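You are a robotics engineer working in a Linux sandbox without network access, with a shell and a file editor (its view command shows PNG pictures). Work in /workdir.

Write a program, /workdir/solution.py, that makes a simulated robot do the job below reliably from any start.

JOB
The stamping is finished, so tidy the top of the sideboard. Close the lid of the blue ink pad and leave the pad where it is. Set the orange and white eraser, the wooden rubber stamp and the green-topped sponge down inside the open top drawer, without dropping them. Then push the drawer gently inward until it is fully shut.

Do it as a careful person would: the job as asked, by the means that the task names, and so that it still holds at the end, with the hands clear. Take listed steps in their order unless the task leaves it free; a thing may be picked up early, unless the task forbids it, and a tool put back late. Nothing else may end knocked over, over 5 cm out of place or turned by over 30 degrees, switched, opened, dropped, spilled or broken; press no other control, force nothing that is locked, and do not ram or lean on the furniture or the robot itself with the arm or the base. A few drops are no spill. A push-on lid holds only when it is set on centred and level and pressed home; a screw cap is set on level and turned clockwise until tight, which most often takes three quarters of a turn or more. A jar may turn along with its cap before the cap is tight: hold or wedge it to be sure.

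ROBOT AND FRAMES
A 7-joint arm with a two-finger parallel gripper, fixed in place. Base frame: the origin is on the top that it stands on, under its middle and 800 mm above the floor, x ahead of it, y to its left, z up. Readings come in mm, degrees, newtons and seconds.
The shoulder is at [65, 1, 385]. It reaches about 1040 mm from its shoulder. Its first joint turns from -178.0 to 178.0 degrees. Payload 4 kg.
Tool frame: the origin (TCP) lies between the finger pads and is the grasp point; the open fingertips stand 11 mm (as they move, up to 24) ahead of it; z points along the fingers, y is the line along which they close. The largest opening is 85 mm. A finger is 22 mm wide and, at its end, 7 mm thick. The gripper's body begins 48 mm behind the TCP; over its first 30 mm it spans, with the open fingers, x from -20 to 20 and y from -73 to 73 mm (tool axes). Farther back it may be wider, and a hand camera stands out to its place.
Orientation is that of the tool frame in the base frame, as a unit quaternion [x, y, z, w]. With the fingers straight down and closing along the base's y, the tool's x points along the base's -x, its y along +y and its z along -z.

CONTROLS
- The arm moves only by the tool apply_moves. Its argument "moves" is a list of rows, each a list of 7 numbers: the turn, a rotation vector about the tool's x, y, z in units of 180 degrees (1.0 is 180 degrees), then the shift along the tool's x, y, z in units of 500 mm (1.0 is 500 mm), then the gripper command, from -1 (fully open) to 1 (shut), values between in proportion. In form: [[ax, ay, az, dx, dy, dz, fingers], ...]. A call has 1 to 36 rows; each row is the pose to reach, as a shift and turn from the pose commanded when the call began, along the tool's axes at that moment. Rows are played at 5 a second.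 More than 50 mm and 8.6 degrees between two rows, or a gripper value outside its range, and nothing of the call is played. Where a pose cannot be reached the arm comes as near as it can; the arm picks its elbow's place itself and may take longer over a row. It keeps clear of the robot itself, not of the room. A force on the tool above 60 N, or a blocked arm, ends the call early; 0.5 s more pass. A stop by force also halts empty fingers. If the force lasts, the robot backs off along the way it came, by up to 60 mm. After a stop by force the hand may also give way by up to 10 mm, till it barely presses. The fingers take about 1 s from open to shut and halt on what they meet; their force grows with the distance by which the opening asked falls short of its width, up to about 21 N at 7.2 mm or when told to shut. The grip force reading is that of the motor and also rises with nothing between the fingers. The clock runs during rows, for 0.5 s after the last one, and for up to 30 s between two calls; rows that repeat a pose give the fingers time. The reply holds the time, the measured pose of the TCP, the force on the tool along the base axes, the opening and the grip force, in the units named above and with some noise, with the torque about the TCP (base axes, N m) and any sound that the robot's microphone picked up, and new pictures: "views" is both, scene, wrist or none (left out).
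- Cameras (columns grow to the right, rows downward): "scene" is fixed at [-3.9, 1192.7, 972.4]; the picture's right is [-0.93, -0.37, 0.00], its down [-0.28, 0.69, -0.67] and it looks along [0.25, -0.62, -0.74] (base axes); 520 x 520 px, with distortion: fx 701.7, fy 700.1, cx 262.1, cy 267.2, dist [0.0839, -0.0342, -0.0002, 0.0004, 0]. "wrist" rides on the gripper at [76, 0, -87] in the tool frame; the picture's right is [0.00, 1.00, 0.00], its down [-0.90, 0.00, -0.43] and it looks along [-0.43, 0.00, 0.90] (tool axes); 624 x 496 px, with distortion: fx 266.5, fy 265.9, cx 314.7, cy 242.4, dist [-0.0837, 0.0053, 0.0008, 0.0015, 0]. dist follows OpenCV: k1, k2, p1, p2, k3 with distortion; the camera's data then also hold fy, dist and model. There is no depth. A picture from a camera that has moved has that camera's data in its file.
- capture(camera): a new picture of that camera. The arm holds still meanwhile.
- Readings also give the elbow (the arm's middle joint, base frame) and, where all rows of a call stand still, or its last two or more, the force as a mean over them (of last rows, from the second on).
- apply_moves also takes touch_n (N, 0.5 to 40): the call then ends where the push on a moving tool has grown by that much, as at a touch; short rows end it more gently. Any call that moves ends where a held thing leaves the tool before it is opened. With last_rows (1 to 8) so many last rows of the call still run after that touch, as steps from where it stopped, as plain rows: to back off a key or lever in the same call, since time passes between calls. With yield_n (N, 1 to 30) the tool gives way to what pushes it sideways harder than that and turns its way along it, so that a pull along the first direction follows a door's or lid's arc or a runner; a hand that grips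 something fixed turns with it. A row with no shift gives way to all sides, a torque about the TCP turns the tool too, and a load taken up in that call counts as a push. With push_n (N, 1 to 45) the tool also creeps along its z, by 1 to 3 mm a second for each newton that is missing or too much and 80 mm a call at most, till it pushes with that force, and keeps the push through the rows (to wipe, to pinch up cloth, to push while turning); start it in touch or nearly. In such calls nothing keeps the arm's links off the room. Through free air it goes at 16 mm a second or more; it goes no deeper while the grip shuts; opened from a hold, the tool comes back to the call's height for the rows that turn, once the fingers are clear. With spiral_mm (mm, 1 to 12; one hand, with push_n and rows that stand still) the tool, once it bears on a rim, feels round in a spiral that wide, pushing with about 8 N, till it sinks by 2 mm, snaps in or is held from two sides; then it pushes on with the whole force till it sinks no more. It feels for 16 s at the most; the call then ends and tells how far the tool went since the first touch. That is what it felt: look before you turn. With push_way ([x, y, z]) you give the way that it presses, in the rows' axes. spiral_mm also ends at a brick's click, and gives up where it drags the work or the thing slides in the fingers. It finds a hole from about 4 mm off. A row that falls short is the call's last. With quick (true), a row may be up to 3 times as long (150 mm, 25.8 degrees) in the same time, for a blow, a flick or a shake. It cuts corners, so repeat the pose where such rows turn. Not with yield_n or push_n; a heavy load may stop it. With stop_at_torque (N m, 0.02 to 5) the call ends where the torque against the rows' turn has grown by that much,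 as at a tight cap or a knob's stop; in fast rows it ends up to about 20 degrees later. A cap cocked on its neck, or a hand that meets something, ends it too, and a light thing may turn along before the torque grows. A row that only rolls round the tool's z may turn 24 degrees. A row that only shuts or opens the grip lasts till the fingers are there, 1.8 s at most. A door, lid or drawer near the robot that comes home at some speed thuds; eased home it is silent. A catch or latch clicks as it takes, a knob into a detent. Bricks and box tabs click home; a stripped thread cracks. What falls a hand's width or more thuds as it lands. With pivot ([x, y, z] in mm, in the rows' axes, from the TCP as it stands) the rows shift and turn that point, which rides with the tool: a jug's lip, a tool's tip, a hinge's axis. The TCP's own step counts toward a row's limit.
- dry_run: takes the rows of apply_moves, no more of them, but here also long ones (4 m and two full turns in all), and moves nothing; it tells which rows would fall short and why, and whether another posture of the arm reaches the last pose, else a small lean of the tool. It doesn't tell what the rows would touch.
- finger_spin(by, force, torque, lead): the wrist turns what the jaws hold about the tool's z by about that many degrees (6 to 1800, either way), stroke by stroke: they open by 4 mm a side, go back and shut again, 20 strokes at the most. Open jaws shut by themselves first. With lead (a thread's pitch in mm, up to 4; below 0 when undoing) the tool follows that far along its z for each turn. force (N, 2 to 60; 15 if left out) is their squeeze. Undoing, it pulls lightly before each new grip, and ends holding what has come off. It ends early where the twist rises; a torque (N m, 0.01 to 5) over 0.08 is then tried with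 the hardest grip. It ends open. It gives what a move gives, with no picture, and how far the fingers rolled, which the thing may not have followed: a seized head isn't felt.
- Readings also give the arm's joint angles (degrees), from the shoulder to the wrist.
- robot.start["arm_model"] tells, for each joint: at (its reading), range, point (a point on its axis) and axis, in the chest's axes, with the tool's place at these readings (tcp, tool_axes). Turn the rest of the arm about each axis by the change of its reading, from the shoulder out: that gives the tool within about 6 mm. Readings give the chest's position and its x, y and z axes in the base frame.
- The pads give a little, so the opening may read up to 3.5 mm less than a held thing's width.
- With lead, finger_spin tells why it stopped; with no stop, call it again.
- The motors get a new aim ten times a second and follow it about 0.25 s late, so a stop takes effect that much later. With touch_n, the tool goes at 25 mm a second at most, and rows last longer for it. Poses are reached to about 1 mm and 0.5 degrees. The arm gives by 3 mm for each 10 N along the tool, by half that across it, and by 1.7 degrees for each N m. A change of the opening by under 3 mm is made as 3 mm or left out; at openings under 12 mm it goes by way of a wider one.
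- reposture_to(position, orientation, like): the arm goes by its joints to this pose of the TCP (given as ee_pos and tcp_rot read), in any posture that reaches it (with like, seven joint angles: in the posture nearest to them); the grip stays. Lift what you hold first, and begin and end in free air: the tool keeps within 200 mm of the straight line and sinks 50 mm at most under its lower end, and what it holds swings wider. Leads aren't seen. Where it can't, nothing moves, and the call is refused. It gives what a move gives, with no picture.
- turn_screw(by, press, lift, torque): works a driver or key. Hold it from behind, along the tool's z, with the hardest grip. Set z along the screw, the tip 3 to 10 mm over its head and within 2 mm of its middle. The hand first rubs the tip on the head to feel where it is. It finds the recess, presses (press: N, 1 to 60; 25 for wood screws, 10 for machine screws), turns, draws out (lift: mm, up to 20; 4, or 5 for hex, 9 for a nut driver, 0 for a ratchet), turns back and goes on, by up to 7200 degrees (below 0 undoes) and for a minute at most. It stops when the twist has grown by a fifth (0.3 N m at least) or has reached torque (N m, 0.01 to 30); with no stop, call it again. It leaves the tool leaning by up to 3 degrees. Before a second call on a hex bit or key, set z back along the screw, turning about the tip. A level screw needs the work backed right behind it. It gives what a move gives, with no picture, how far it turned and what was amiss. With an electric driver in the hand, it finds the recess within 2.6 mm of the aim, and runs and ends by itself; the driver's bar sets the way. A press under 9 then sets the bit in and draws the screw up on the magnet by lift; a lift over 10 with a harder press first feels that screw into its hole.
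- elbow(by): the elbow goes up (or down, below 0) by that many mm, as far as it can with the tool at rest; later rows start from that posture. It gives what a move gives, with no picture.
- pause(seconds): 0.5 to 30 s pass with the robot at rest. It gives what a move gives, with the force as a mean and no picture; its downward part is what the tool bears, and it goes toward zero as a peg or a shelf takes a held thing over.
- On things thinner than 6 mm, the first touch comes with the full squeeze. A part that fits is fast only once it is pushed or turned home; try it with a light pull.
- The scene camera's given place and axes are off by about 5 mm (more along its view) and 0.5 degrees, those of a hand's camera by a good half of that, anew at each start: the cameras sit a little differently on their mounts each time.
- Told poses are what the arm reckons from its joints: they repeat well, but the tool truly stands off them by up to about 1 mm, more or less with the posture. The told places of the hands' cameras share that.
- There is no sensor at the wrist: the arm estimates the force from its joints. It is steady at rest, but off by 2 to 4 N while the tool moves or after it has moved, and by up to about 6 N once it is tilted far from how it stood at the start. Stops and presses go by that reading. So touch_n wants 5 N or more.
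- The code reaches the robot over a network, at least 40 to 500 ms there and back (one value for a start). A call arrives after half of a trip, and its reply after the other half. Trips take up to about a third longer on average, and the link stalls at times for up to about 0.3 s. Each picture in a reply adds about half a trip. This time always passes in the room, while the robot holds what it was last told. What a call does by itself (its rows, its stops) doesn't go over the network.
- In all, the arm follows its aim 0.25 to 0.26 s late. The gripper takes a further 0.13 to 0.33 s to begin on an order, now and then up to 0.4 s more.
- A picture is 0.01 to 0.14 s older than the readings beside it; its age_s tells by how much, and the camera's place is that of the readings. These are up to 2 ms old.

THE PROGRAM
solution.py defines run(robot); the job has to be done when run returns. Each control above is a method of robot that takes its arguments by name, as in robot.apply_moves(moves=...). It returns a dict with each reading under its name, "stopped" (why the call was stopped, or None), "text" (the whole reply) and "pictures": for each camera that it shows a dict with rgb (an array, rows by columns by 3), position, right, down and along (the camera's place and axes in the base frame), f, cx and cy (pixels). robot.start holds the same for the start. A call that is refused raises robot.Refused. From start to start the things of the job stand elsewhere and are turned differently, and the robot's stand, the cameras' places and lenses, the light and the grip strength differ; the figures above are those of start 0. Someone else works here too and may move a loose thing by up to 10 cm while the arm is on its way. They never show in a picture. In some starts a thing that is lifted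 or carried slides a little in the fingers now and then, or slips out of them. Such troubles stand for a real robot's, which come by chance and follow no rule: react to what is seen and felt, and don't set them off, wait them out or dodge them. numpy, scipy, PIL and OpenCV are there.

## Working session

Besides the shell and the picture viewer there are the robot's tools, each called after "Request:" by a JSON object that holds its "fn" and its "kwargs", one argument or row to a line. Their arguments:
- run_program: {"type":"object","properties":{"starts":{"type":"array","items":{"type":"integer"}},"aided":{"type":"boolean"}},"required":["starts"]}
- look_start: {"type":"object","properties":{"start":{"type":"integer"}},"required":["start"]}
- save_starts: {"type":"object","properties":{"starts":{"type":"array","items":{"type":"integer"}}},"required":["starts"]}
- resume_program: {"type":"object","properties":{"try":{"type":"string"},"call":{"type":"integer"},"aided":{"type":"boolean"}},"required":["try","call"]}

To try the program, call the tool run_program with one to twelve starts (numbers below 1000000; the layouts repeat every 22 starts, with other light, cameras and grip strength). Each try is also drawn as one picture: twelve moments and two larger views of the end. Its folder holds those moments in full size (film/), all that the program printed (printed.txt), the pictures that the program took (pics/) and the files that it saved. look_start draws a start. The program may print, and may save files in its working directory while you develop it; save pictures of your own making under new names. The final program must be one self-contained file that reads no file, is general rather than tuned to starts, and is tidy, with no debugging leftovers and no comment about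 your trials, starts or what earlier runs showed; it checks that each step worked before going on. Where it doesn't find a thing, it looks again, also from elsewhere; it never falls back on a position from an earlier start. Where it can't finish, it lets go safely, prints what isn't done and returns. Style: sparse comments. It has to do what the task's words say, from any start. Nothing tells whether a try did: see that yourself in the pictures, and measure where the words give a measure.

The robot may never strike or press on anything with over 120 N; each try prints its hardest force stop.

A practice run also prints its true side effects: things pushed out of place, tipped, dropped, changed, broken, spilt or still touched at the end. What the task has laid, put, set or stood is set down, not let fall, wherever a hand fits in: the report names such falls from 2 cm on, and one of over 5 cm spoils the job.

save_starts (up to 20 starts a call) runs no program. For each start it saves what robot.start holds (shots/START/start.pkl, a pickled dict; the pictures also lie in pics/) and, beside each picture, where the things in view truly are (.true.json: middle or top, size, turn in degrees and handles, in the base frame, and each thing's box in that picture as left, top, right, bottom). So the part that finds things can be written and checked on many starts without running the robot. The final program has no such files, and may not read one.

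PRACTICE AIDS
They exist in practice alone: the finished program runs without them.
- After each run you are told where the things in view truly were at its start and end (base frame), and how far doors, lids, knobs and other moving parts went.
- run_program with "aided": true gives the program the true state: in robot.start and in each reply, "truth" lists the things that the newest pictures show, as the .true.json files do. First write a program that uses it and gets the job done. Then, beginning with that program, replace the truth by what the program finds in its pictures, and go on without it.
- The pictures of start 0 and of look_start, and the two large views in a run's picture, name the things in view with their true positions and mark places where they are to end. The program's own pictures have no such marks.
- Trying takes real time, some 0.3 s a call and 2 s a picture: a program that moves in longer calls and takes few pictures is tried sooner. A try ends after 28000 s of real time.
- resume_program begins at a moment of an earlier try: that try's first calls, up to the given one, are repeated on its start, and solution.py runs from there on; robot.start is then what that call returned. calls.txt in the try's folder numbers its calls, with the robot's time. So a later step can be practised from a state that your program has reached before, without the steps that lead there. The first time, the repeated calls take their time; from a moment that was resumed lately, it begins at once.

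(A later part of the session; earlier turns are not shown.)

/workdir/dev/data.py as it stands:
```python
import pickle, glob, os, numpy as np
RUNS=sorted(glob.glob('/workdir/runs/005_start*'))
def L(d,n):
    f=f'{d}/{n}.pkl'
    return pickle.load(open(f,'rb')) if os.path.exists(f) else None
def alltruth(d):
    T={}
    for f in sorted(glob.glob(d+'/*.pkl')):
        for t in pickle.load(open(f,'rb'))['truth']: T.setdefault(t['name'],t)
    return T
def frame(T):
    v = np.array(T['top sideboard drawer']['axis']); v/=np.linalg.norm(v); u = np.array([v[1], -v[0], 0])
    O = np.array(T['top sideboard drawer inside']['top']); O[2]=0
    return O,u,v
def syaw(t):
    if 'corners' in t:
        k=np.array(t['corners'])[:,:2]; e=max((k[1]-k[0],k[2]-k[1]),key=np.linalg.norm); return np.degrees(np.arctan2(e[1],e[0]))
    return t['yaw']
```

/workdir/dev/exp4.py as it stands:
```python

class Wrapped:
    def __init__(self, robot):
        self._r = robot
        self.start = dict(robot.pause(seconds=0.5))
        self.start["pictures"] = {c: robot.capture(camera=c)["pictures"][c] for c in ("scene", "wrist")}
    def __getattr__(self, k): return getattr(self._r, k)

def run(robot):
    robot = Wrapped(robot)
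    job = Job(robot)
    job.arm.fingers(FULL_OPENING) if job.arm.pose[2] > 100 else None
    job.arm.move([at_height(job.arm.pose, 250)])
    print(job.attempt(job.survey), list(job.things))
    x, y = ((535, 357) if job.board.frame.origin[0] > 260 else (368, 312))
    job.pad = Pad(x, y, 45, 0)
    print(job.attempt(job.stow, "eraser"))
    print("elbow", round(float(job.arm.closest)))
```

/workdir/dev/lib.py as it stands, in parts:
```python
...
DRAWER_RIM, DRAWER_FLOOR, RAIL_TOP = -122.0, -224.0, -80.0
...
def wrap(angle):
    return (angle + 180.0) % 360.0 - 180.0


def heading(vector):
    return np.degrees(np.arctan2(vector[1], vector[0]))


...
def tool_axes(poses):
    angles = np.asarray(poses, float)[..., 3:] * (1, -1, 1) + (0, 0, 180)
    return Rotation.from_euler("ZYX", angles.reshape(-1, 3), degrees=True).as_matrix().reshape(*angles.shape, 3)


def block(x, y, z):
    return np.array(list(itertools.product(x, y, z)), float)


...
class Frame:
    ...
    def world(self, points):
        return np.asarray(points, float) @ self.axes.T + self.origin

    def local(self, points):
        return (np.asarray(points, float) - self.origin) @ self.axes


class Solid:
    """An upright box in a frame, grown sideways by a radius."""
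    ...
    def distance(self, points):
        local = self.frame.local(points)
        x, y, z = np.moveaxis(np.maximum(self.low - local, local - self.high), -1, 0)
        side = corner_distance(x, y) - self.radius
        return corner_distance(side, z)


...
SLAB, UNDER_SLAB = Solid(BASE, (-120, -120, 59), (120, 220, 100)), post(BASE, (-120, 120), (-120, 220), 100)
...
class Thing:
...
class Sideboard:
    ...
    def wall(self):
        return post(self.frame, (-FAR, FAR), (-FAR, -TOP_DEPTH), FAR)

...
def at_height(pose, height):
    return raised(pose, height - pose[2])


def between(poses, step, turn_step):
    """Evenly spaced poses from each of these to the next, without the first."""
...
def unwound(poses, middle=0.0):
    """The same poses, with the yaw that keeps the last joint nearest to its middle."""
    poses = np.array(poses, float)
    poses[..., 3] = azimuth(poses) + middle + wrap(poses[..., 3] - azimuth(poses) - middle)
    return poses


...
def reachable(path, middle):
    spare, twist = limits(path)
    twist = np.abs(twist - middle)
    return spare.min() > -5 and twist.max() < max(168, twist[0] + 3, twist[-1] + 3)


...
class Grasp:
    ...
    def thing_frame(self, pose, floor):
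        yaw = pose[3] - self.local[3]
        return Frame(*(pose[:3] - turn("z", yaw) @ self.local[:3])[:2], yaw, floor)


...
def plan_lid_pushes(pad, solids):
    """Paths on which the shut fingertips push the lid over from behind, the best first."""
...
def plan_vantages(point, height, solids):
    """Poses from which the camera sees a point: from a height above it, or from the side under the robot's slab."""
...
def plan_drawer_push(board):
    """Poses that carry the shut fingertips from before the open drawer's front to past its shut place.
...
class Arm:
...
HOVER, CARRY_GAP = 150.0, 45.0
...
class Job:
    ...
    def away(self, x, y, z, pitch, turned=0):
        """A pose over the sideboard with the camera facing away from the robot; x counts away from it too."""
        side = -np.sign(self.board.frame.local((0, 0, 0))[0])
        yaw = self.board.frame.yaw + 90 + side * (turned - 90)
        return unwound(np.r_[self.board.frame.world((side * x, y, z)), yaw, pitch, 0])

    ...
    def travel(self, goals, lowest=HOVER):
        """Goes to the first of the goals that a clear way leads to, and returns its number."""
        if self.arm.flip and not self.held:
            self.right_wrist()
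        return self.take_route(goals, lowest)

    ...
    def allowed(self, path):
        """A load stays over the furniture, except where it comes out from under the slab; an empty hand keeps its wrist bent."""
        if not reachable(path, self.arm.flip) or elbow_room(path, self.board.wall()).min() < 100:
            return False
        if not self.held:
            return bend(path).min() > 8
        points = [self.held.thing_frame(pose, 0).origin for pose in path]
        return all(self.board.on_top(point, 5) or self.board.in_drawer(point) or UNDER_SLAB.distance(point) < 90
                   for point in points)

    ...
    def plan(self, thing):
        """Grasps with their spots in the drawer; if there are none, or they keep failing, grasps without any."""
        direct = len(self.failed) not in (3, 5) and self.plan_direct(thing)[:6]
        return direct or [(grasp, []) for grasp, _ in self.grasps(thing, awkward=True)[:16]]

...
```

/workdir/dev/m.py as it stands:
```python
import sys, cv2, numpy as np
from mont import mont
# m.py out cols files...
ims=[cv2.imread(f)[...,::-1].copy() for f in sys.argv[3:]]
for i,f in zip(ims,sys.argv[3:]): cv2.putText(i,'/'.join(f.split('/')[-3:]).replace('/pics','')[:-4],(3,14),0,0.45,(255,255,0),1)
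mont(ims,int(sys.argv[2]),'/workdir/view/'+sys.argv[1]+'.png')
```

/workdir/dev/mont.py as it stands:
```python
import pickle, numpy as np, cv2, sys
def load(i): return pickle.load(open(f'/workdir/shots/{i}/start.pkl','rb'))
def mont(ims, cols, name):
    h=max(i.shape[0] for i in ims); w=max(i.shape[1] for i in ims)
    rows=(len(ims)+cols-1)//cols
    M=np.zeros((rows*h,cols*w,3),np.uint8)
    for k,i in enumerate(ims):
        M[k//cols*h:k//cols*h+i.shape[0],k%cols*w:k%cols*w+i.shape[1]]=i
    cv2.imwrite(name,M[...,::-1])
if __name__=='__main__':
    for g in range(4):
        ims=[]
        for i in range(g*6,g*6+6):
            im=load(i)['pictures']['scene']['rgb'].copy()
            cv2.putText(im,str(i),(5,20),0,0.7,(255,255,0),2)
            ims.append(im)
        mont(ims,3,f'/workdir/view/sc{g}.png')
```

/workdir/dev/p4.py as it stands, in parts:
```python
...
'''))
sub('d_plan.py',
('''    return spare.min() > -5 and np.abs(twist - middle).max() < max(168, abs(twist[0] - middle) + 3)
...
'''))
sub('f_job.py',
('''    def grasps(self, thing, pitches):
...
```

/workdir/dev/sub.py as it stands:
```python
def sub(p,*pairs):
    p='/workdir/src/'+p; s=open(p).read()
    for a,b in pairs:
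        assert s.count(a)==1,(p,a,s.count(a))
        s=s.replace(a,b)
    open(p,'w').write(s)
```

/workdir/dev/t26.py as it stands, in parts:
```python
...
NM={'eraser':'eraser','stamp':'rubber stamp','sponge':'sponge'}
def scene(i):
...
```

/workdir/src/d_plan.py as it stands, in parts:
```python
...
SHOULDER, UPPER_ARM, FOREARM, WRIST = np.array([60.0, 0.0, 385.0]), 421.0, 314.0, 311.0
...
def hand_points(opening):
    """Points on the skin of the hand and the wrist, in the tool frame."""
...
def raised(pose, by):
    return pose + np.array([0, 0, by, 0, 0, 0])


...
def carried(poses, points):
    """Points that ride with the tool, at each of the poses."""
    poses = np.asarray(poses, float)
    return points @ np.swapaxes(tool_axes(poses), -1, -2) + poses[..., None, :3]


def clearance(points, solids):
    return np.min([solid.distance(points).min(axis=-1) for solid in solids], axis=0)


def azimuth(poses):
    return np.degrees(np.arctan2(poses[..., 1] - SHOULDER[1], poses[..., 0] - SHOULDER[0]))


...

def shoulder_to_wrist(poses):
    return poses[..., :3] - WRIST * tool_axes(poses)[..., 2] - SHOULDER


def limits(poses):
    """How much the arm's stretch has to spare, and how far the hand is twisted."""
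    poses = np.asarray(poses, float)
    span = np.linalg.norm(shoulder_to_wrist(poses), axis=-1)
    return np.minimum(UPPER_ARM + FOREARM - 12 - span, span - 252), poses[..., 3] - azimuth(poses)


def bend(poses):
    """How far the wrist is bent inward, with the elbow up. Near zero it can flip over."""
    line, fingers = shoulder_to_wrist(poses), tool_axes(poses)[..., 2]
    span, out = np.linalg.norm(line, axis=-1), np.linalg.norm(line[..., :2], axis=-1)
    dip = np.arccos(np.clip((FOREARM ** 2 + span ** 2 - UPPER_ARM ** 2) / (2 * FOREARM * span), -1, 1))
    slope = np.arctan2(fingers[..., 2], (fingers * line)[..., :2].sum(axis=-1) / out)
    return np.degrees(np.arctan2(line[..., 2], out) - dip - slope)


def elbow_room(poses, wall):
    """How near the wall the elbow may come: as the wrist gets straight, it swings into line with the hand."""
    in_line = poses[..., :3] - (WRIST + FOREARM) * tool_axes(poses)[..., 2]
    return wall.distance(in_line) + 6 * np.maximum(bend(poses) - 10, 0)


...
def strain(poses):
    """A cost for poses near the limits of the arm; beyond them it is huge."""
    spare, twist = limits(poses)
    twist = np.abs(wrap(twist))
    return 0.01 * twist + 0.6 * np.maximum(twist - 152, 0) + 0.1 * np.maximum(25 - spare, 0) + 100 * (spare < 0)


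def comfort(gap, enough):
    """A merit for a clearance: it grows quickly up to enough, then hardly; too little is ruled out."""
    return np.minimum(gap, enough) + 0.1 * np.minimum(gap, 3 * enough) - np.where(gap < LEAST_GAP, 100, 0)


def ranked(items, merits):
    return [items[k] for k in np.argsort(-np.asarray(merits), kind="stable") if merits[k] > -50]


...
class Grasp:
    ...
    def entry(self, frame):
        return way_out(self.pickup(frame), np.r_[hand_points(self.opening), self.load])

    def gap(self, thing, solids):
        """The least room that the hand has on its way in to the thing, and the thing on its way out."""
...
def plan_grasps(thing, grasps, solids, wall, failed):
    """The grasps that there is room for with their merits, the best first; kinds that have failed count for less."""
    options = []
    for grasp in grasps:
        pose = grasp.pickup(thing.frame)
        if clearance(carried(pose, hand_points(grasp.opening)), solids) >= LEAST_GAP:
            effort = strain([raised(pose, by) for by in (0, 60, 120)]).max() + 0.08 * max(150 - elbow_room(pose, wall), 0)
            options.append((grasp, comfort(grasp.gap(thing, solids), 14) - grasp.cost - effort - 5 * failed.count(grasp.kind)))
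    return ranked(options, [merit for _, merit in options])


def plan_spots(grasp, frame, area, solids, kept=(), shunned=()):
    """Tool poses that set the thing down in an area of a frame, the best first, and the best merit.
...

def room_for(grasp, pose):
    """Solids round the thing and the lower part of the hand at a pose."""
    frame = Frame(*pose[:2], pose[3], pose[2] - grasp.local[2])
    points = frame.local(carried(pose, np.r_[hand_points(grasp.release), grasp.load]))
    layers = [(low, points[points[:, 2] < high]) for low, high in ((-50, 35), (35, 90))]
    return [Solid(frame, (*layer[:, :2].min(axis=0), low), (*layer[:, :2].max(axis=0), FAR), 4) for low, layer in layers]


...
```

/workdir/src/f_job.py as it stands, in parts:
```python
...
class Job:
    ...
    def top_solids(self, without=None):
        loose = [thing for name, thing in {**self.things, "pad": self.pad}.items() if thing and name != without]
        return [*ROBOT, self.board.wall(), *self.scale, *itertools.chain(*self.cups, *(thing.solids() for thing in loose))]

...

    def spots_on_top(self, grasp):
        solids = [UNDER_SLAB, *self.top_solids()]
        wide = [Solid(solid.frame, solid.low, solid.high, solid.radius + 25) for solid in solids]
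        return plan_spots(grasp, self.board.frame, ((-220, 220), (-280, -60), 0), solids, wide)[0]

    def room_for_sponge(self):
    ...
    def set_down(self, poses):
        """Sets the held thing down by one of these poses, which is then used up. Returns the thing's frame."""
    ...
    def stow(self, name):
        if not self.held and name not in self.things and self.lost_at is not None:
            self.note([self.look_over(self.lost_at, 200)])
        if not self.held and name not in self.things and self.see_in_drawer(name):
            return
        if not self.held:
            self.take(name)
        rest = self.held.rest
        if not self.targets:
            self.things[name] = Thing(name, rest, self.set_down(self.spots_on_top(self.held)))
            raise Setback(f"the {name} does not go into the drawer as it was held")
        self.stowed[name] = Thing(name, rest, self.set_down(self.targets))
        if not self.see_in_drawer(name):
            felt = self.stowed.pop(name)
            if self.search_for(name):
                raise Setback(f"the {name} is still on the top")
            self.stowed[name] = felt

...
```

View /workdir/runs/028_start118/film.png

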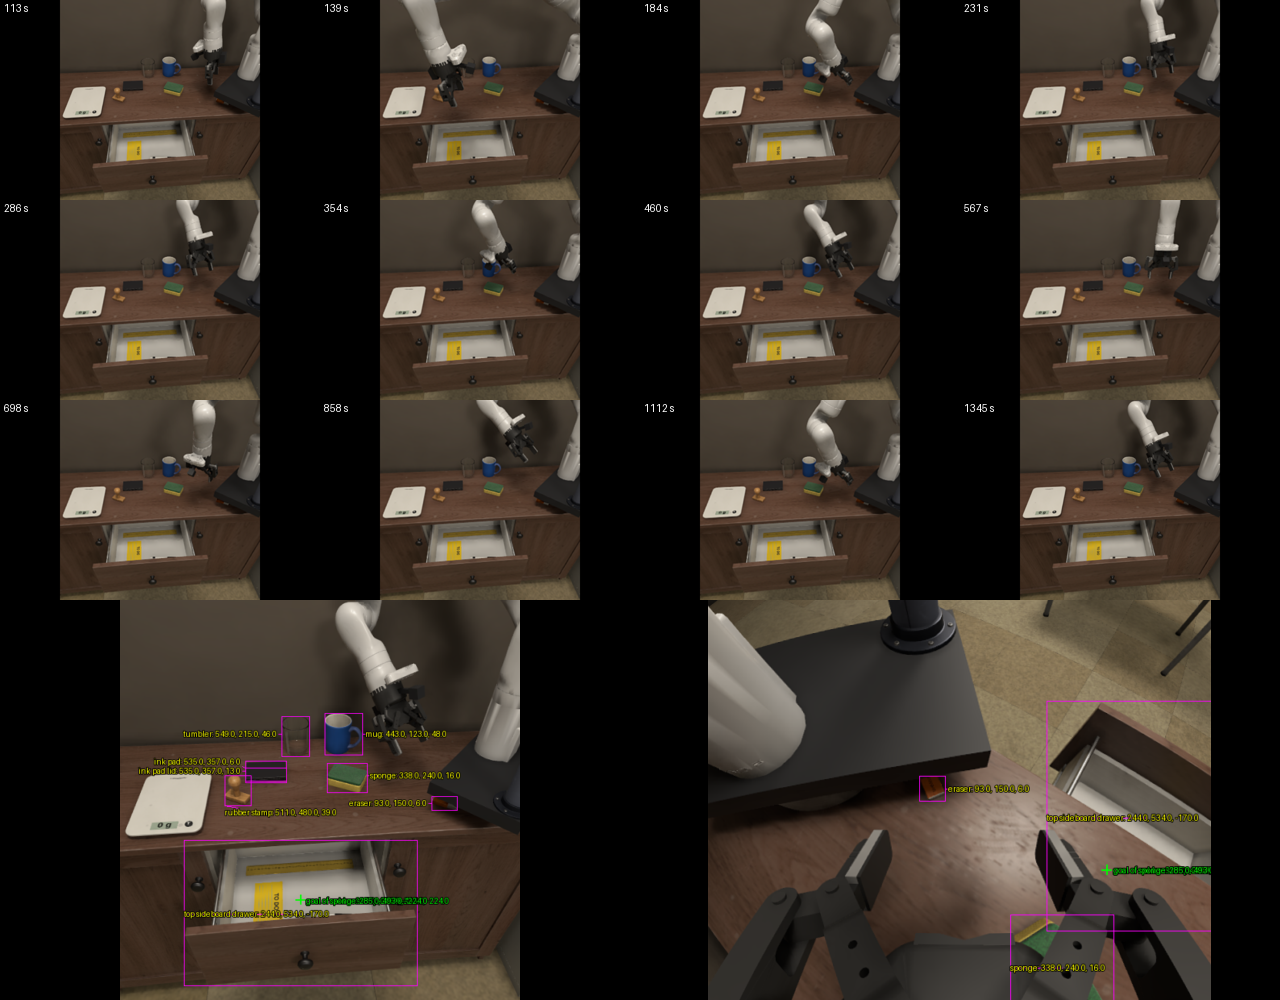

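```bash
cd /workdir/dev; export OMP_NUM_THREADS=1; (python3 t26.py > /tmp/before.txt 2>&1; ) ; cat > p5.py <<'E'
from sub import sub
sub('d_plan.py',
('''def azimuth(poses):
    return np.degrees(np.arctan2(poses[..., 1] - SHOULDER[1], poses[..., 0] - SHOULDER[0]))
''','''def shoulder_to_wrist(poses):
    return poses[..., :3] - WRIST * tool_axes(poses)[..., 2] - SHOULDER


def azimuth(poses):
    return heading(np.moveaxis(shoulder_to_wrist(poses), -1, 0))
'''),
('''def shoulder_to_wrist(poses):
    return poses[..., :3] - WRIST * tool_axes(poses)[..., 2] - SHOULDER


def limits''','''def limits'''),
('''def bend(poses):
    """How far the wrist is bent inward, with the elbow up. Near zero it can flip over."""
    line, fingers = shoulder_to_wrist(poses), tool_axes(poses)[..., 2]
    span, out = np.linalg.norm(line, axis=-1), np.linalg.norm(line[..., :2], axis=-1)
    dip = np.arccos(np.clip((FOREARM ** 2 + span ** 2 - UPPER_ARM ** 2) / (2 * FOREARM * span), -1, 1))
    slope = np.arctan2(fingers[..., 2], (fingers * line)[..., :2].sum(axis=-1) / out)
    return np.degrees(np.arctan2(line[..., 2], out) - dip - slope)


def elbow_room(poses, wall):
    """How near the wall the elbow may come: as the wrist gets straight, it swings into line with the hand."""
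    in_line = poses[..., :3] - (WRIST + FOREARM) * tool_axes(poses)[..., 2]
    return wall.distance(in_line) + 6 * np.maximum(bend(poses) - 10, 0)
''','''def forearm(poses):
    """With the elbow up: the level direction from the shoulder to the wrist, and the forearm's slope in radians."""
    line = shoulder_to_wrist(poses)
    span, out = np.linalg.norm(line, axis=-1), np.linalg.norm(line[..., :2], axis=-1)
    dip = np.arccos(np.clip((FOREARM ** 2 + span ** 2 - UPPER_ARM ** 2) / (2 * FOREARM * span), -1, 1))
    return line * (1, 1, 0) / out[..., None], np.arctan2(line[..., 2], out) - dip


def bend(poses):
    """How far the wrist is bent inward. Near zero it can flip over."""
    (outward, slope), fingers = forearm(poses), tool_axes(poses)[..., 2]
    return np.degrees(slope - np.arctan2(fingers[..., 2], (fingers * outward).sum(axis=-1)))


def elbow_room(poses, wall):
    """How near the wall the elbow may come.

    It swings aside as the hand gets much twisted, and into line with the hand as the wrist gets straight.
    """
    (outward, slope), fingers = forearm(poses), tool_axes(poses)[..., 2]
    wrist, twist = poses[..., :3] - WRIST * fingers, np.abs(wrap(limits(poses)[1]))
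    upright = wall.distance(wrist - FOREARM * np.cos(slope)[..., None] * outward) - 1.5 * np.maximum(twist - 120, 0)
    return np.minimum(upright, wall.distance(wrist - FOREARM * fingers) + 6 * np.maximum(bend(poses) - 10, 0))
'''),
('''def room_for(grasp, pose):''','''def plan_open_spots(grasp, pose, board, solids):
    """Tool poses not far from this one that set the thing down on the top with room round it, the best first."""
    points = board.frame.world(block(range(-280, 241, 40), range(-280, -69, 35), grasp.local[2:3]))
    poses = np.array([np.r_[point, pose[3] + by, grasp.local[4:]] for point in points for by in (0, -30, 30)])
    room = clearance(carried(poses, grasp.load), solids)
    gaps = np.minimum(clearance(carried(poses, hand_points(grasp.release)), solids), room)
    costs = effort(poses, board.wall()) + 0.02 * np.linalg.norm(poses - pose, axis=1)
    return ranked(poses, comfort(gaps, 14) + 0.3 * np.minimum(room, 60) - costs)[:20]


def room_for(grasp, pose):'''),
('''def comfort(gap, enough):''','''def effort(poses, wall):
    return strain(poses) + 0.08 * np.maximum(150 - elbow_room(poses, wall), 0)


def comfort(gap, enough):'''),
('''            effort = strain([raised(pose, by) for by in (0, 60, 120)]).max() + 0.08 * max(150 - elbow_room(pose, wall), 0)
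            options.append((grasp, comfort(grasp.gap(thing, solids), 14) - grasp.cost - effort - 5 * failed.count(grasp.kind)))
''','''            ascent = np.array([pose, *(raised(grasp.entry(thing.frame), by) for by in (0, 60, 120))])
            cost = grasp.cost + effort(ascent, wall).max() + 5 * failed.count(grasp.kind)
            options.append((grasp, comfort(grasp.gap(thing, solids), 14) - cost))
'''))
sub('f_job.py',
('''    def spots_on_top(self, grasp):
        solids = [UNDER_SLAB, *self.top_solids()]
        wide = [Solid(solid.frame, solid.low, solid.high, solid.radius + 25) for solid in solids]
        return plan_spots(grasp, self.board.frame, ((-220, 220), (-280, -60), 0), solids, wide)[0]
''','''    def open_spots(self):
        return plan_open_spots(self.held, self.arm.pose, self.board, [UNDER_SLAB, *self.top_solids()])
'''),
('''Thing(name, rest, self.set_down(self.spots_on_top(self.held)))''','''Thing(name, rest, self.set_down(self.open_spots()))'''),
('''            self.set_down(self.spots_on_top(self.held))''','''            self.set_down(self.open_spots())'''))
E
python3 p5.py; cd ..; ./build.sh lib; cd dev; python3 t26.py > /tmp/after.txt 2>&1; paste -d'\n' /tmp/before.txt /tmp/after.txt | tr -s ' ' | cut -c1-200
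```

```text
0 | er w22 p-12 k0 o0 g52 e208>[ -0. 132.] g13 | st w32 p0 k0 o0 g41 e560>[-54. 124.] g12 | sp w60 p0 k0 o0 g24 e402>[75. 81.] g19
0 | er w22 p-12 k0 o0 g52 e208>[ -0. 132.] g13 | st w32 p0 k0 o0 g41 e306>[-54. 124.] g12 | sp w60 p0 k0 o0 g24 e295>[75. 81.] g19
1 | er w22 p-12 k0 o0 g64 e291>[ -0. 132.] g13 | st w32 p-12 k0 o0 g38 e475>[-60. 135.] g16 | sp w60 p0 k0 o0 g153 e411>[75. 81.] g19
1 | er w22 p-12 k0 o0 g64 e231>[ -0. 132.] g13 | st w32 p-12 k0 o0 g38 e150>[-60. 135.] g16 | sp w60 p0 k0 o0 g153 e346>[75. 81.] g19
2 | er w62 p-32 k0 o0 g36 e503>[-150. 88.] g15 | st w32 p0 k0 o0 g101 e576>[-27. 122.] g13 | sp w60 p0 k0 o0 g58 e270>[75. 81.] g19
2 | er w62 p-32 k0 o0 g36 e376>[-150. 88.] g15 | st w32 p0 k0 o0 g101 e334>[-27. 122.] g13 | sp w60 p0 k0 o0 g58 e270>[75. 81.] g19
3 | er w22 p-32 k0 o0 g76 e589>[-135. 48.] g10 | st w32 p0 k0 o0 g70 e370>[-27. 122.] g13 | sp w60 p0 k0 o0 g81 e492>[75. 81.] g19
3 | er w22 p-32 k0 o0 g76 e473>[-135. 48.] g10 | st w32 p0 k0 o0 g70 e198>[-27. 122.] g13 | sp w60 p0 k0 o0 g81 e289>[75. 81.] g19
4 | er w22 p-12 k0 o9 g13 e415>[ 3. 142.] g13 | st w32 p0 k0 o0 g48 e449>[-51. 124.] g11 | sp w60 p0 k0 o0 g71 e338>[75. 81.] g19
4 | er w22 p-12 k0 o9 g13 e363>[ 3. 142.] g13 | st w32 p0 k0 o0 g48 e256>[-51. 124.] g11 | sp w60 p0 k0 o0 g71 e333>[75. 81.] g19
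5 | er w22 p-12 k0 o0 g57 e380>[ -3. 132.] g13 | st w32 p0 k0 o0 g55 e369>[-57. 124.] g12 | sp w60 p0 k0 o0 g98 e556>[63. 74.] g17
5 | er w22 p-12 k0 o0 g57 e345>[ -3. 132.] g13 | st w32 p0 k0 o0 g55 e254>[-57. 124.] g12 | sp w60 p0 k0 o0 g98 e316>[63. 74.] g17
6 | er w22 p-12 k0 o0 g28 e685>[ -3. 132.] g13 | st w32 p0 k0 o0 g35 e446>[-57. 124.] g12 | sp w60 p0 k0 o0 g84 e518>[63. 74.] g17
6 | er w22 p-12 k0 o0 g28 e364>[ -3. 132.] g13 | st w32 p0 k0 o0 g35 e154>[-57. 124.] g12 | sp w60 p0 k0 o0 g84 e276>[63. 74.] g17
7 | er w22 p-12 k0 o0 g83 e501>[ -0. 132.] g13 | st w32 p0 k0 o0 g82 e655>[-54. 124.] g12 | sp w60 p0 k0 o0 g24 e355>[75. 81.] g19
7 | er w22 p-12 k0 o0 g83 e343>[ -0. 132.] g13 | st w32 p0 k0 o0 g82 e334>[-54. 124.] g12 | sp w60 p0 k0 o0 g24 e245>[75. 81.] g19
8 | er w22 p22 k0 o0 g21 e191>[ 18. 127.] g12 | st w32 p0 k0 o0 g43 e557>[-45. 127.] g10 | sp w60 p0 k0 o0 g54 e221>[75. 76.] g19
8 | er w22 p-12 k0 o0 g16 e244>[ -0. 132.] g13 | st w32 p0 k0 o0 g43 e260>[-54. 124.] g12 | sp w60 p0 k0 o0 g54 e221>[75. 81.] g19
9 | er w22 p-12 k0 o0 g21 e455>[ -0. 132.] g13 | st w32 p0 k0 o0 g63 e495>[-54. 124.] g11 | sp w60 p0 k0 o0 g50 e227>[75. 81.] g19
9 | er w22 p-12 k0 o0 g21 e405>[ -0. 132.] g13 | st w32 p0 k0 o0 g63 e297>[-54. 124.] g11 | sp w60 p0 k0 o0 g50 e225>[75. 81.] g19
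10 | er w22 p-12 k0 o0 g61 e311>[ -0. 132.] g13 | st w32 p0 k0 o0 g64 e569>[-54. 124.] g12 | sp w60 p0 k0 o0 g100 e350>[75. 81.] g19
10 | er w22 p-12 k0 o0 g61 e248>[ -0. 132.] g13 | st w32 p0 k0 o0 g64 e292>[-54. 124.] g12 | sp w60 p0 k0 o0 g100 e293>[75. 81.] g19
11 | er w22 p-12 k0 o0 g86 e162>[ -0. 132.] g13 | st w32 p0 k0 o0 g61 e594>[-54. 124.] g12 | sp w60 p0 k0 o0 g91 e477>[75. 81.] g19
11 | er w22 p-12 k0 o0 g86 e162>[ -0. 132.] g13 | st w32 p0 k0 o0 g61 e283>[-54. 124.] g12 | sp w60 p0 k0 o0 g91 e308>[75. 81.] g19
12 | er w22 p-12 k0 o0 g84 e276>[ 0. 132.] g13 | st w32 p0 k0 o0 g87 e427>[-54. 124.] g12 | sp w60 p0 k0 o0 g31 e412>[75. 81.] g19
12 | er w22 p-12 k0 o0 g84 e276>[ 0. 132.] g13 | st w32 p0 k0 o0 g87 e217>[-54. 124.] g12 | sp w60 p0 k0 o0 g31 e308>[75. 81.] g19
13 | er w22 p-12 k0 o0 g22 e409>[ -0. 132.] g13 | st w32 p0 k0 o0 g43 e395>[-54. 124.] g12 | sp w60 p0 k0 o0 g34 e298>[75. 81.] g19
13 | er w22 p-12 k0 o0 g22 e381>[ -0. 132.] g13 | st w32 p0 k0 o0 g43 e305>[-54. 124.] g12 | sp w60 p0 k0 o0 g34 e298>[75. 81.] g19
14 | er w22 p-32 k20 o18 g12 e641>[-30. 127.] g7 | st w32 p-12 k0 o0 g53 e603>[-117. 53.] g10 | sp w60 p0 k0 o0 g41 e236>[75. 81.] g19
14 | er w22 p-32 k20 o18 g12 e410>[-30. 127.] g7 | st w32 p-12 k0 o0 g53 e309>[-117. 53.] g10 | sp w60 p0 k0 o0 g41 e236>[75. 81.] g19
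15 | er w22 p-12 k0 o0 g50 e180>[ -0. 132.] g13 | st w32 p0 k0 o0 g66 e649>[-54. 124.] g11 | sp w60 p0 k0 o0 g102 e443>[75. 81.] g19
15 | er w22 p-12 k0 o0 g50 e180>[ -0. 132.] g13 | st w32 p0 k0 o0 g66 e352>[-54. 124.] g11 | sp w60 p0 k0 o0 g102 e320>[75. 81.] g19
16 | er w62 p-32 k0 o0 g42 e319>[-150. 88.] g15 | st w32 p0 k0 o0 g43 e280>[-27. 122.] g13 | sp w60 p0 k0 o0 g20 e392>[75. 81.] g19
16 | er w62 p-32 k0 o0 g42 e278>[-150. 88.] g15 | st w32 p0 k0 o0 g43 e276>[-27. 122.] g13 | sp w60 p0 k0 o0 g20 e236>[75. 81.] g19
17 | er w22 p22 k0 o0 g28 e355>[ 18. 127.] g12 | st w32 p0 k0 o0 g91 e566>[-48. 124.] g10 | sp w60 p0 k0 o0 g122 e372>[75. 76.] g19
17 | er w22 p-12 k0 o0 g20 e177>[ 0. 132.] g13 | st w32 p0 k0 o0 g88 e325>[-54. 124.] g12 | sp w60 p0 k0 o0 g122 e331>[75. 81.] g19
18 | er w22 p-32 k0 o0 g28 e547>[-135. 48.] g10 | st w32 p0 k0 o0 g37 e362>[-27. 122.] g13 | sp w60 p0 k0 o0 g82 e355>[75. 81.] g19
18 | er w22 p-32 k0 o0 g28 e463>[-135. 48.] g10 | st w32 p0 k0 o0 g37 e282>[-27. 122.] g13 | sp w60 p0 k0 o0 g82 e351>[75. 81.] g19
19 | er w22 p-12 k0 o0 g17 e188>[ 0. 132.] g13 | st w32 p0 k0 o0 g33 e248>[-54. 124.] g12 | sp w60 p0 k0 o0 g16 e233>[75. 81.] g19
19 | er w22 p-12 k0 o0 g17 e176>[ 0. 132.] g13 | st w32 p0 k0 o0 g33 e170>[-54. 124.] g12 | sp w60 p0 k0 o0 g16 e233>[75. 81.] g19
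20 | er w22 p-12 k0 o0 g19 e213>[ -0. 132.] g13 | st w32 p0 k0 o0 g57 e299>[-54. 124.] g12 | sp w60 p0 k0 o0 g98 e528>[75. 81.] g19
20 | er w22 p-12 k0 o0 g19 e213>[ -0. 132.] g13 | st w32 p0 k0 o0 g57 e242>[-54. 124.] g12 | sp w60 p0 k0 o0 g98 e328>[75. 81.] g19
21 | er w62 p-22 k0 o0 g39 e396>[-150. 91.] g13 | st w32 p0 k0 o0 g43 e368>[-27. 122.] g13 | sp w60 p0 k0 o0 g52 e245>[75. 81.] g19
21 | er w62 p-22 k0 o0 g39 e326>[-150. 91.] g13 | st w32 p0 k0 o0 g43 e179>[-27. 122.] g13 | sp w60 p0 k0 o0 g52 e245>[75. 81.] g19
```

```bash
cd /workdir/dev; export OMP_NUM_THREADS=1; cat > p6.py <<'E'
from sub import sub
sub('f_job.py',
('''        if not reachable(path, self.arm.flip) or elbow_room(path, self.board.wall()).min() < 100:
''','''        room = elbow_room(path, self.board.wall())
        if not reachable(path, self.arm.flip) or room.min() < min(100, room[0] - 10):
'''))
E
python3 p6.py; cd ..; ./build.sh lib; cd dev; cat > t34.py <<'E'
# offline walk through all routes of the job with a fake arm
from t26 import *
import lib
class FakeArm:
    flip=0; asked=85.0
    def can(s,p): return True
    def go(s,poses,*a,**k):
        path=between([s.pose,*poses],25,10); s.room=min(s.room,elbow_room(path,s.wall).min()); s.pose=unwound(poses[-1])
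def walk(j):
    J=scene(j%22); st=pickle.load(open(f'/workdir/shots/{j}/start.pkl','rb'))
    class R: start=st
    A=Arm(R); a=J.arm=FakeArm(); a.pose=A.pose; J.held=None; out=[]
    def T(tag,goals,*k):
        a.room=999
        try: n=J.travel(goals,*k)
        except NoWay: out.append(tag+':NOWAY'); return 0
        if n or a.room<130: out.append(f'{tag}:{n}/{a.room:.0f}')
        return n
    J.pad.angle=110
    T('s1',[J.away(-60,90,230,15)],230); T('s2',[J.away(40,90,230,15,t) for t in (165,140,-140)])
    base=-abs(J.board.frame.local((0,0,0))[0])
    for ah,p in ((540,15),(370,0)): T('top',[J.away(base+ah,-170,300,p)])
    v=lambda pt,h: plan_vantages(pt,h,J.solids())[:6]
    T('pad',v(J.pad.frame.world(J.pad.hinge+(0,-25,0)),190))
    paths=plan_lid_pushes(J.pad,J.top_solids('pad'))[:8]; a.asked=0
    path=paths[T('lid',[at_height(p[0],HOVER) for p in paths])]; a.pose=at_height(path[-1],150); a.asked=85.0
    T('pad2',v(J.pad.frame.world(J.pad.hinge+(0,-25,0)),190)); J.pad.angle=0
    for n in NM:
        th=J.things[n]; pl=J.plan(th); g,sp=pl[T(n[:2],[at_height(g.entry(th.frame),HOVER) for g,_ in pl])]
        del J.things[n]; J.held=g; h=g.local[2]+CARRY_GAP; a.pose=at_height(g.entry(th.frame),h)
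        ps=sp[T(n[:2]+'>',[at_height(p,h) for p in sp],h)]; J.held=None; J.stowed[n]=Thing(n,g.rest,g.thing_frame(ps,DRAWER_FLOOR)); a.pose=at_height(ps,110)
        T('see',v(J.board.frame.world((-30,90,0)),130))
    a.asked=0; T('dr',[at_height(p[0],90) for p in plan_drawer_push(J.board)],90)
    print(j,*out,flush=True)
for j in range(int(sys.argv[1]),22,2): walk(j)
E
time (python3 t34.py 0 > /tmp/a0 2>&1 & python3 t34.py 1 > /tmp/a1 2>&1; wait); sort -n /tmp/a0 /tmp/a1; cd ..; cat dev/lib.py dev/exp4.py > solution.py
```

```text
0
1
2
3
4
5
6
7 s1:0/120
8
9
10 s1:0/123
11 s1:0/125
12
13
14 s1:0/105
15
16
17
18
19
20
21
real	0m49.493s
user	1m31.011s
sys	0m7.276s
```

Request:
{"fn": "resume_program", "kwargs": {
  "try": "024_start118",
  "call": 66
}}

```text
start 118: the program ran to its end; ended at 1731 s after 997 calls; force stops 0; side effects: none; picture: runs/030_start118/film.png
truly, at the start (base frame, mm): ink pad lid middle [573.0, 318.0, 40.0], turned to 110.2 degrees (shut 0.0, open 180.0); eraser middle [151.0, 189.0, 6.0], turned -168.0 degrees; top sideboard drawer inside top [285.0, 493.0, -224.0], turned -135.0 degrees; rubber stamp middle [511.0, 480.0, 39.0], turned 16.0 degrees; sponge middle [338.0, 240.0, 16.0]; top sideboard drawer middle [244.0, 534.0, -170.0], slid to 220.0 (shut 0.0, open 308.0)
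truly, at the end (base frame, mm): ink pad lid middle [535.0, 357.0, 13.0], turned to -0.0 degrees (shut 0.0, open 180.0); eraser middle [93.0, 150.0, 6.0], turned -166.0 degrees; top sideboard drawer inside top [285.0, 493.0, -224.0], turned -135.0 degrees; rubber stamp middle [511.0, 480.0, 39.0], turned 16.0 degrees; sponge middle [338.0, 240.0, 16.0]; top sideboard drawer middle [244.0, 534.0, -170.0], slid to 220.0 (shut 0.0, open 308.0); mug middle [443.0, 123.0, 48.0], turned -165.0 degrees; tumbler middle [549.0, 215.0, 46.0], turned -135.0 degrees; ink pad middle [535.0, 357.0, 6.0], turned 135.0 degrees; ruler middle [361.0, 417.0, -223.0], turned -135.0 degrees; marker pen cap middle [163.0, 467.0, -216.0], turned -50.0 degrees; marker pen middle [202.0, 500.0, -216.0], turned -50.0 degrees
truly, parts that move: ink pad lid turns from 0 (shut) to 180 (open) degrees: 110.2 at the start, -0 to 110.2 on the way, -0 at the end; top sideboard drawer slides from 0 (shut) to 308 (open) mm: 220 at the start, 220 to 220 on the way, 220 at the end; letter scale tare button slides from 0 (shut) to 2 (open) mm: -0 at the start, -0 to -0 on the way, -0 at the end
None ['eraser', 'stamp', 'sponge']
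eraser not there
eraser not there
eraser not there
eraser not there
eraser not there
eraser not there
SETBACK stow eraser the eraser could not be approached [211. 161. 150.   3. -45.  -1.] 85.0
eraser not there
eraser not there
eraser not there
eraser not there
eraser not there
eraser not there
SETBACK stow eraser the eraser could not be approached [210. 161. 150.   3. -45.  -0.] 85.0
eraser q 0.63 0.76 [-2.   0.2] p 44.0 sk -10 w 22 (array([ 94., 150.,   0.]), 194, array([210., 163.,  27., 184.,  44.,   0.]))
SETBACK stow eraser the elbow is too near the wall [208. 162.  27. 183.  44.   0.] 47.2
eraser not there
eraser not there
eraser not there
eraser not there
eraser not there
eraser not there
SETBACK stow eraser the eraser could not be approached [210. 162. 150.   4. -45.   0.] 85.0
SETBACK stow eraser the elbow is too near the wall [206. 160. 125. 183.  54.   0.] 47.2
SETBACK stow eraser the elbow is too near the wall [190. 157. 150. 185.  63.  -0.] 85.0
eraser q 0.60 0.74 [-2.  0.] p 44.0 sk -10 w 22 (array([ 94., 151.,   0.]), 192, array([211., 159.,  27., 182.,  44.,   0.]))
SETBACK stow eraser the elbow is too near the wall [209. 161.  27. 183.  44.  -0.] 47.2
the elbow is too near the wall
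elbow 62
```

Request:
{"fn": "resume_program", "kwargs": {
  "try": "024_start124",
  "call": 126
}}

```text
start 124: the program ran to its end; ended at 487 s after 206 calls; force stops 0; side effects: none; picture: runs/031_start124/film.png
truly, at the start (base frame, mm): ink pad lid middle [407.0, 274.0, 40.0], turned to 110.2 degrees (shut 0.0, open 180.0); eraser middle [13.0, 245.0, 6.0], turned 37.0 degrees; top sideboard drawer inside top [214.0, 493.0, -224.0], turned -135.0 degrees; rubber stamp middle [282.0, 388.0, 39.0], turned -147.0 degrees; sponge middle [233.0, 228.0, 16.0]; top sideboard drawer middle [173.0, 534.0, -170.0], slid to 220.0 (shut 0.0, open 308.0); tumbler middle [383.0, 170.0, 46.0], turned -135.0 degrees; mug middle [277.0, 79.0, 48.0], turned -165.0 degrees; ink pad middle [368.0, 312.0, 6.0], turned 135.0 degrees
truly, at the end (base frame, mm): ink pad lid middle [368.0, 312.0, 13.0], turned to -0.0 degrees (shut 0.0, open 180.0); eraser middle [134.0, 571.0, -219.0], turned -46.0 degrees; top sideboard drawer inside top [214.0, 493.0, -224.0], turned -135.0 degrees; rubber stamp middle [282.0, 388.0, 39.0], turned -147.0 degrees; sponge middle [233.0, 228.0, 16.0]; top sideboard drawer middle [173.0, 534.0, -170.0], slid to 220.0 (shut 0.0, open 308.0); ink pad middle [368.0, 312.0, 6.0], turned 135.0 degrees; marker pen cap middle [92.0, 467.0, -216.0], turned -50.0 degrees; marker pen middle [131.0, 500.0, -216.0], turned -50.0 degrees; letter scale tare button middle [445.0, 623.0, 19.0], slid to -0.0 (shut 0.0, open 2.0); ruler middle [290.0, 417.0, -223.0], turned -135.0 degrees; index card middle [276.0, 559.0, -223.0], turned 135.0 degrees; tumbler middle [383.0, 170.0, 46.0], turned -135.0 degrees; mug middle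 [277.0, 79.0, 48.0], turned -165.0 degrees
truly, parts that move: ink pad lid turns from 0 (shut) to 180 (open) degrees: 110.2 at the start, -0 to 110.2 on the way, -0 at the end; top sideboard drawer slides from 0 (shut) to 308 (open) mm: 220 at the start, 220 to 220 on the way, 220 at the end; letter scale tare button slides from 0 (shut) to 2 (open) mm: -0 at the start, -0 to -0 on the way, -0 at the end; desk lamp switch slides from 0 (shut) to 2 (open) mm: -0 at the start, -0 to -0 on the way, -0 at the end; right sideboard door turns from 0 (shut) to 108 (open) degrees: 0 at the start, 0 to 0 on the way, 0 at the end; middle sideboard drawer slides from 0 (shut) to 308 (open) mm: 0 at the start, 0 to 0 on the way, 0 at the end
None ['stamp', 'sponge']
eraser q 0.80 0.88 [-0.2  2.2] p 63.0 sk 30 w 22 (array([ 55., 188.,   0.]), 34, array([126., 306.,  23., 244.,  63.,   0.]))
eraser grip 23.2 41.2
down [-160.  -70.] -159 1.0 22.8 40.7
SETBACK stow eraser the eraser does not go into the drawer as it was held [165. 313. 111. 246.  63.   0.] 37.2
eraser q 0.89 0.90 [0.5 0. ] p -12.0 sk 0 w 22 
eraser grip 22.1 41.0
down [ -0. 132.] -90 0.0 22.1 41.1
eraser in drawer [ -2. 132.] 0.83
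None
elbow 93
```

```bash
cd /workdir; f=$(ls runs/030_start118/pics/*wrist.png | xargs -n1 basename | sort -n); echo $f | cut -c1-500; python3 dev/m.py a 3 $(echo "$f" | sed -n '6,11p' | sed 's#^#runs/030_start118/pics/#')
```

```text
086_wrist.png 089_wrist.png 098_wrist.png 108_wrist.png 115_wrist.png 119_wrist.png 125_wrist.png 137_wrist.png 150_wrist.png 161_wrist.png 174_wrist.png 185_wrist.png 198_wrist.png 209_wrist.png 221_wrist.png 231_wrist.png 243_wrist.png 254_wrist.png 267_wrist.png 271_wrist.png 281_wrist.png 293_wrist.png 304_wrist.png 316_wrist.png 327_wrist.png 338_wrist.png 349_wrist.png 361_wrist.png 371_wrist.png 383_wrist.png 393_wrist.png 406_wrist.png 410_wrist.png 466_wrist.png 484_wrist.png 611_wrist.
```

View /workdir/view/a.png

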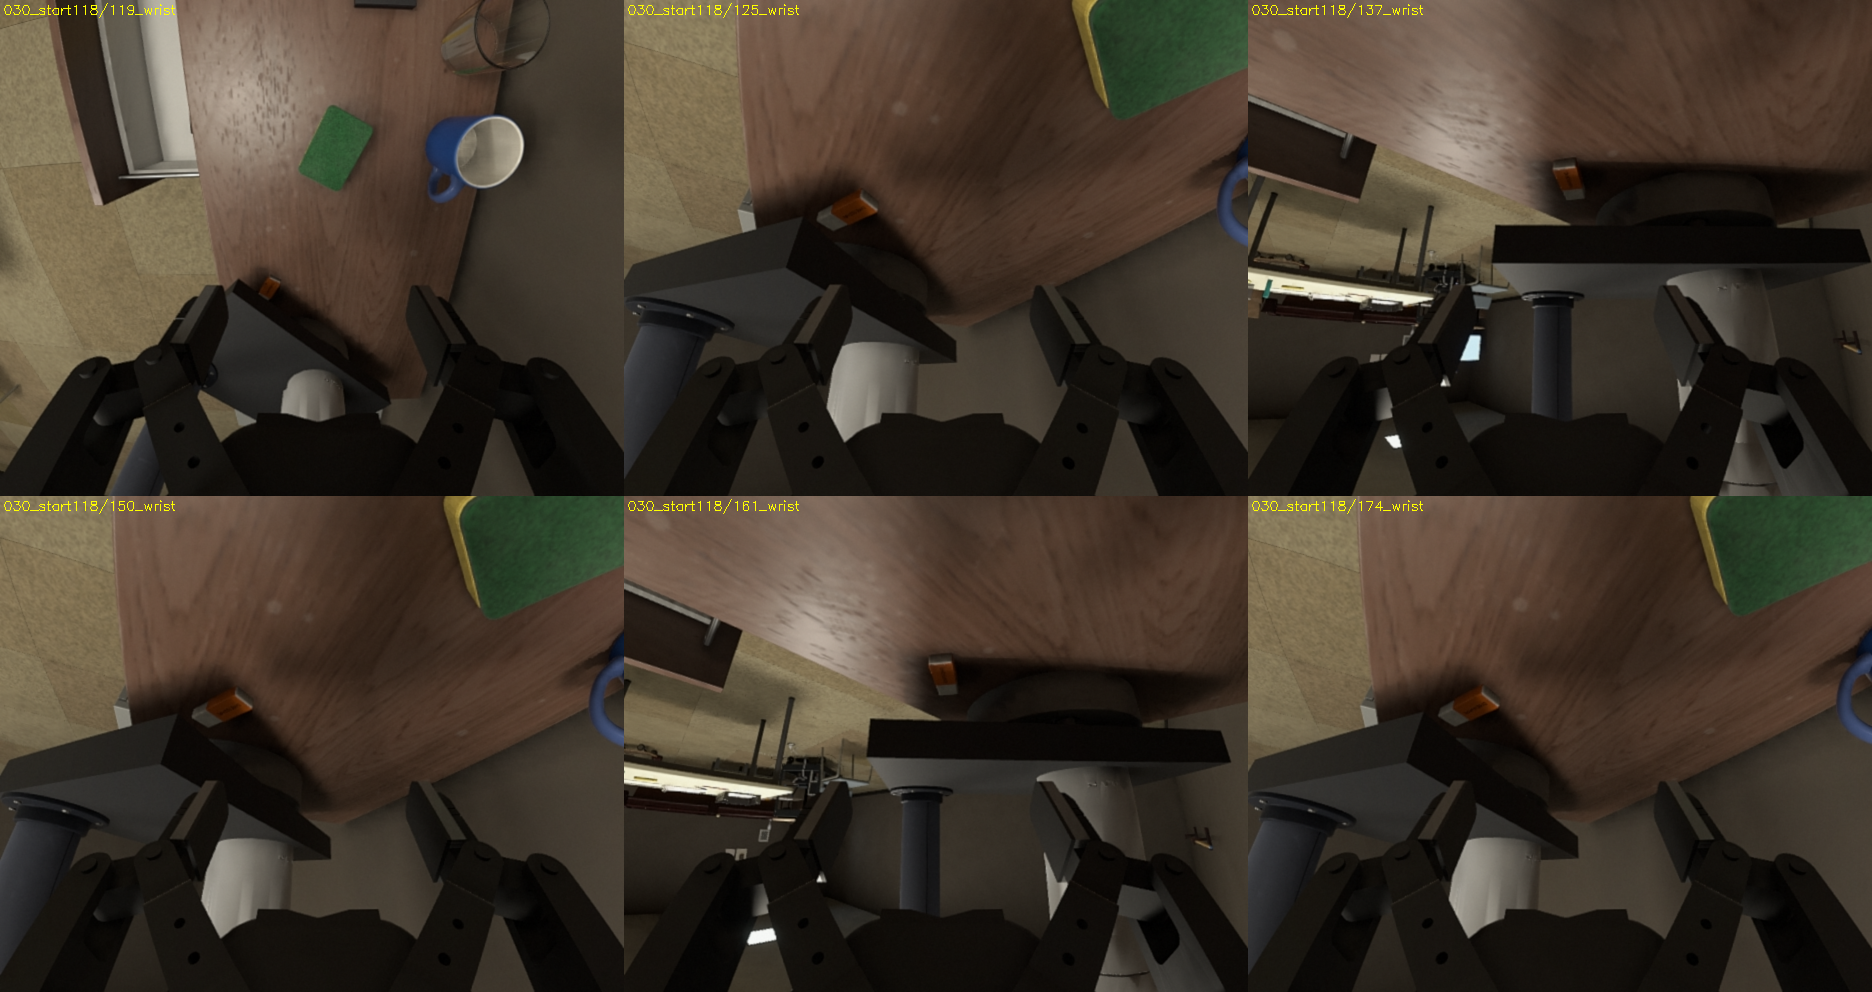

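```bash
cd /workdir/dev; cat util.py | head -50; cat ../runs/030_start118/pics/137_wrist.json | cut -c1-700
```

```text
from lib import *
from data import *
from mont import mont
def toolpose(st, pic):
    p0=st['pictures']['wrist']; A0=np.array([p0[k] for k in ('right','down','along')]); R0=Rotation.from_quat(st['tcp_rot']).as_matrix()
    A=np.array([pic[k] for k in ('right','down','along')])
    R=A.T@A0@R0
    return np.array(pic['position'])-R@[76,0,-86.7], R
def wview(st,pic,white,shift=(0,0,0),w=85,zoom=1):
    p,R=toolpose(st,pic)
    return View(pic,white,shift,[q@R.T+p for q in finger_parts(w)]+ROBOT_OUTLINE,zoom)
def W(d,n): return L(d,n)['pictures']['wrist']
def outline(im,view,parts,col=(0,255,0),k=1,corner=(0,0)):
    for _,P in parts:
        h=cv2.convexHull(np.round(((view.pixels(P)-corner+.5)*k-.5)*8).astype(np.int32)); cv2.polylines(im,[h],True,col,1,cv2.LINE_AA,3)
def classmap(v):
    COL=dict(wood=(90,40,30),lining=(160,160,160),black=(60,0,80),white=(255,255,255),beech=(255,200,120),orange=(255,90,0),green=(0,200,0),blue=(0,200,255),felt=(70,70,255),yellow=(255,255,0))
    im=np.zeros_like(v.rgb)
    for k,c in COL.items(): im[v.score(k)>0]=c
    im[v.clear==0]=v.rgb[v.clear==0]//2+40
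    return im
import json
def P(run,n,c='wrist'):
    d=glob.glob(f'/workdir/runs/*{run}')[-1]
    j=json.load(open(f'{d}/pics/{n:03d}_{c}.json')); j['rgb']=cv2.imread(f'{d}/pics/{n:03d}_{c}.png')[...,::-1].copy(); return j
def pv(run,n,white=None,shift=(0,0,0),w=85,zoom=1):
    p0=P(run,0); pic=P(run,n); A0=np.array([p0[k] for k in ('right','down','along')]); A=np.array([pic[k] for k in ('right','down','along')])
    R=A.T@A0@np.diag([-1.,1,-1]); p=np.array(pic['position'])-R@CAMERA
    v=View(pic,white or white_point(pic['rgb']),shift,[q@R.T+p for q in finger_parts(w)]+ROBOT_OUTLINE,zoom); v.tool=(p,R); return v
def pics(run): return sorted(int(os.path.basename(f)[:3]) for f in glob.glob(glob.glob(f'/workdir/runs/*{run}')[-1]+'/pics/*wrist.png'))
{"position": [324.9, 159.6, 157.1], "right": [0.015, -0.9999, -0.0008], "down": [-0.3324, -0.0057, 0.9431], "along": [-0.9431, -0.0138, -0.3325], "f": 266.5, "cx": 314.7, "cy": 242.4, "fy": 265.9, "dist": [-0.0837, 0.0053, 0.0008, 0.0015, 0], "model": "radial", "age_s": 0.031}
```

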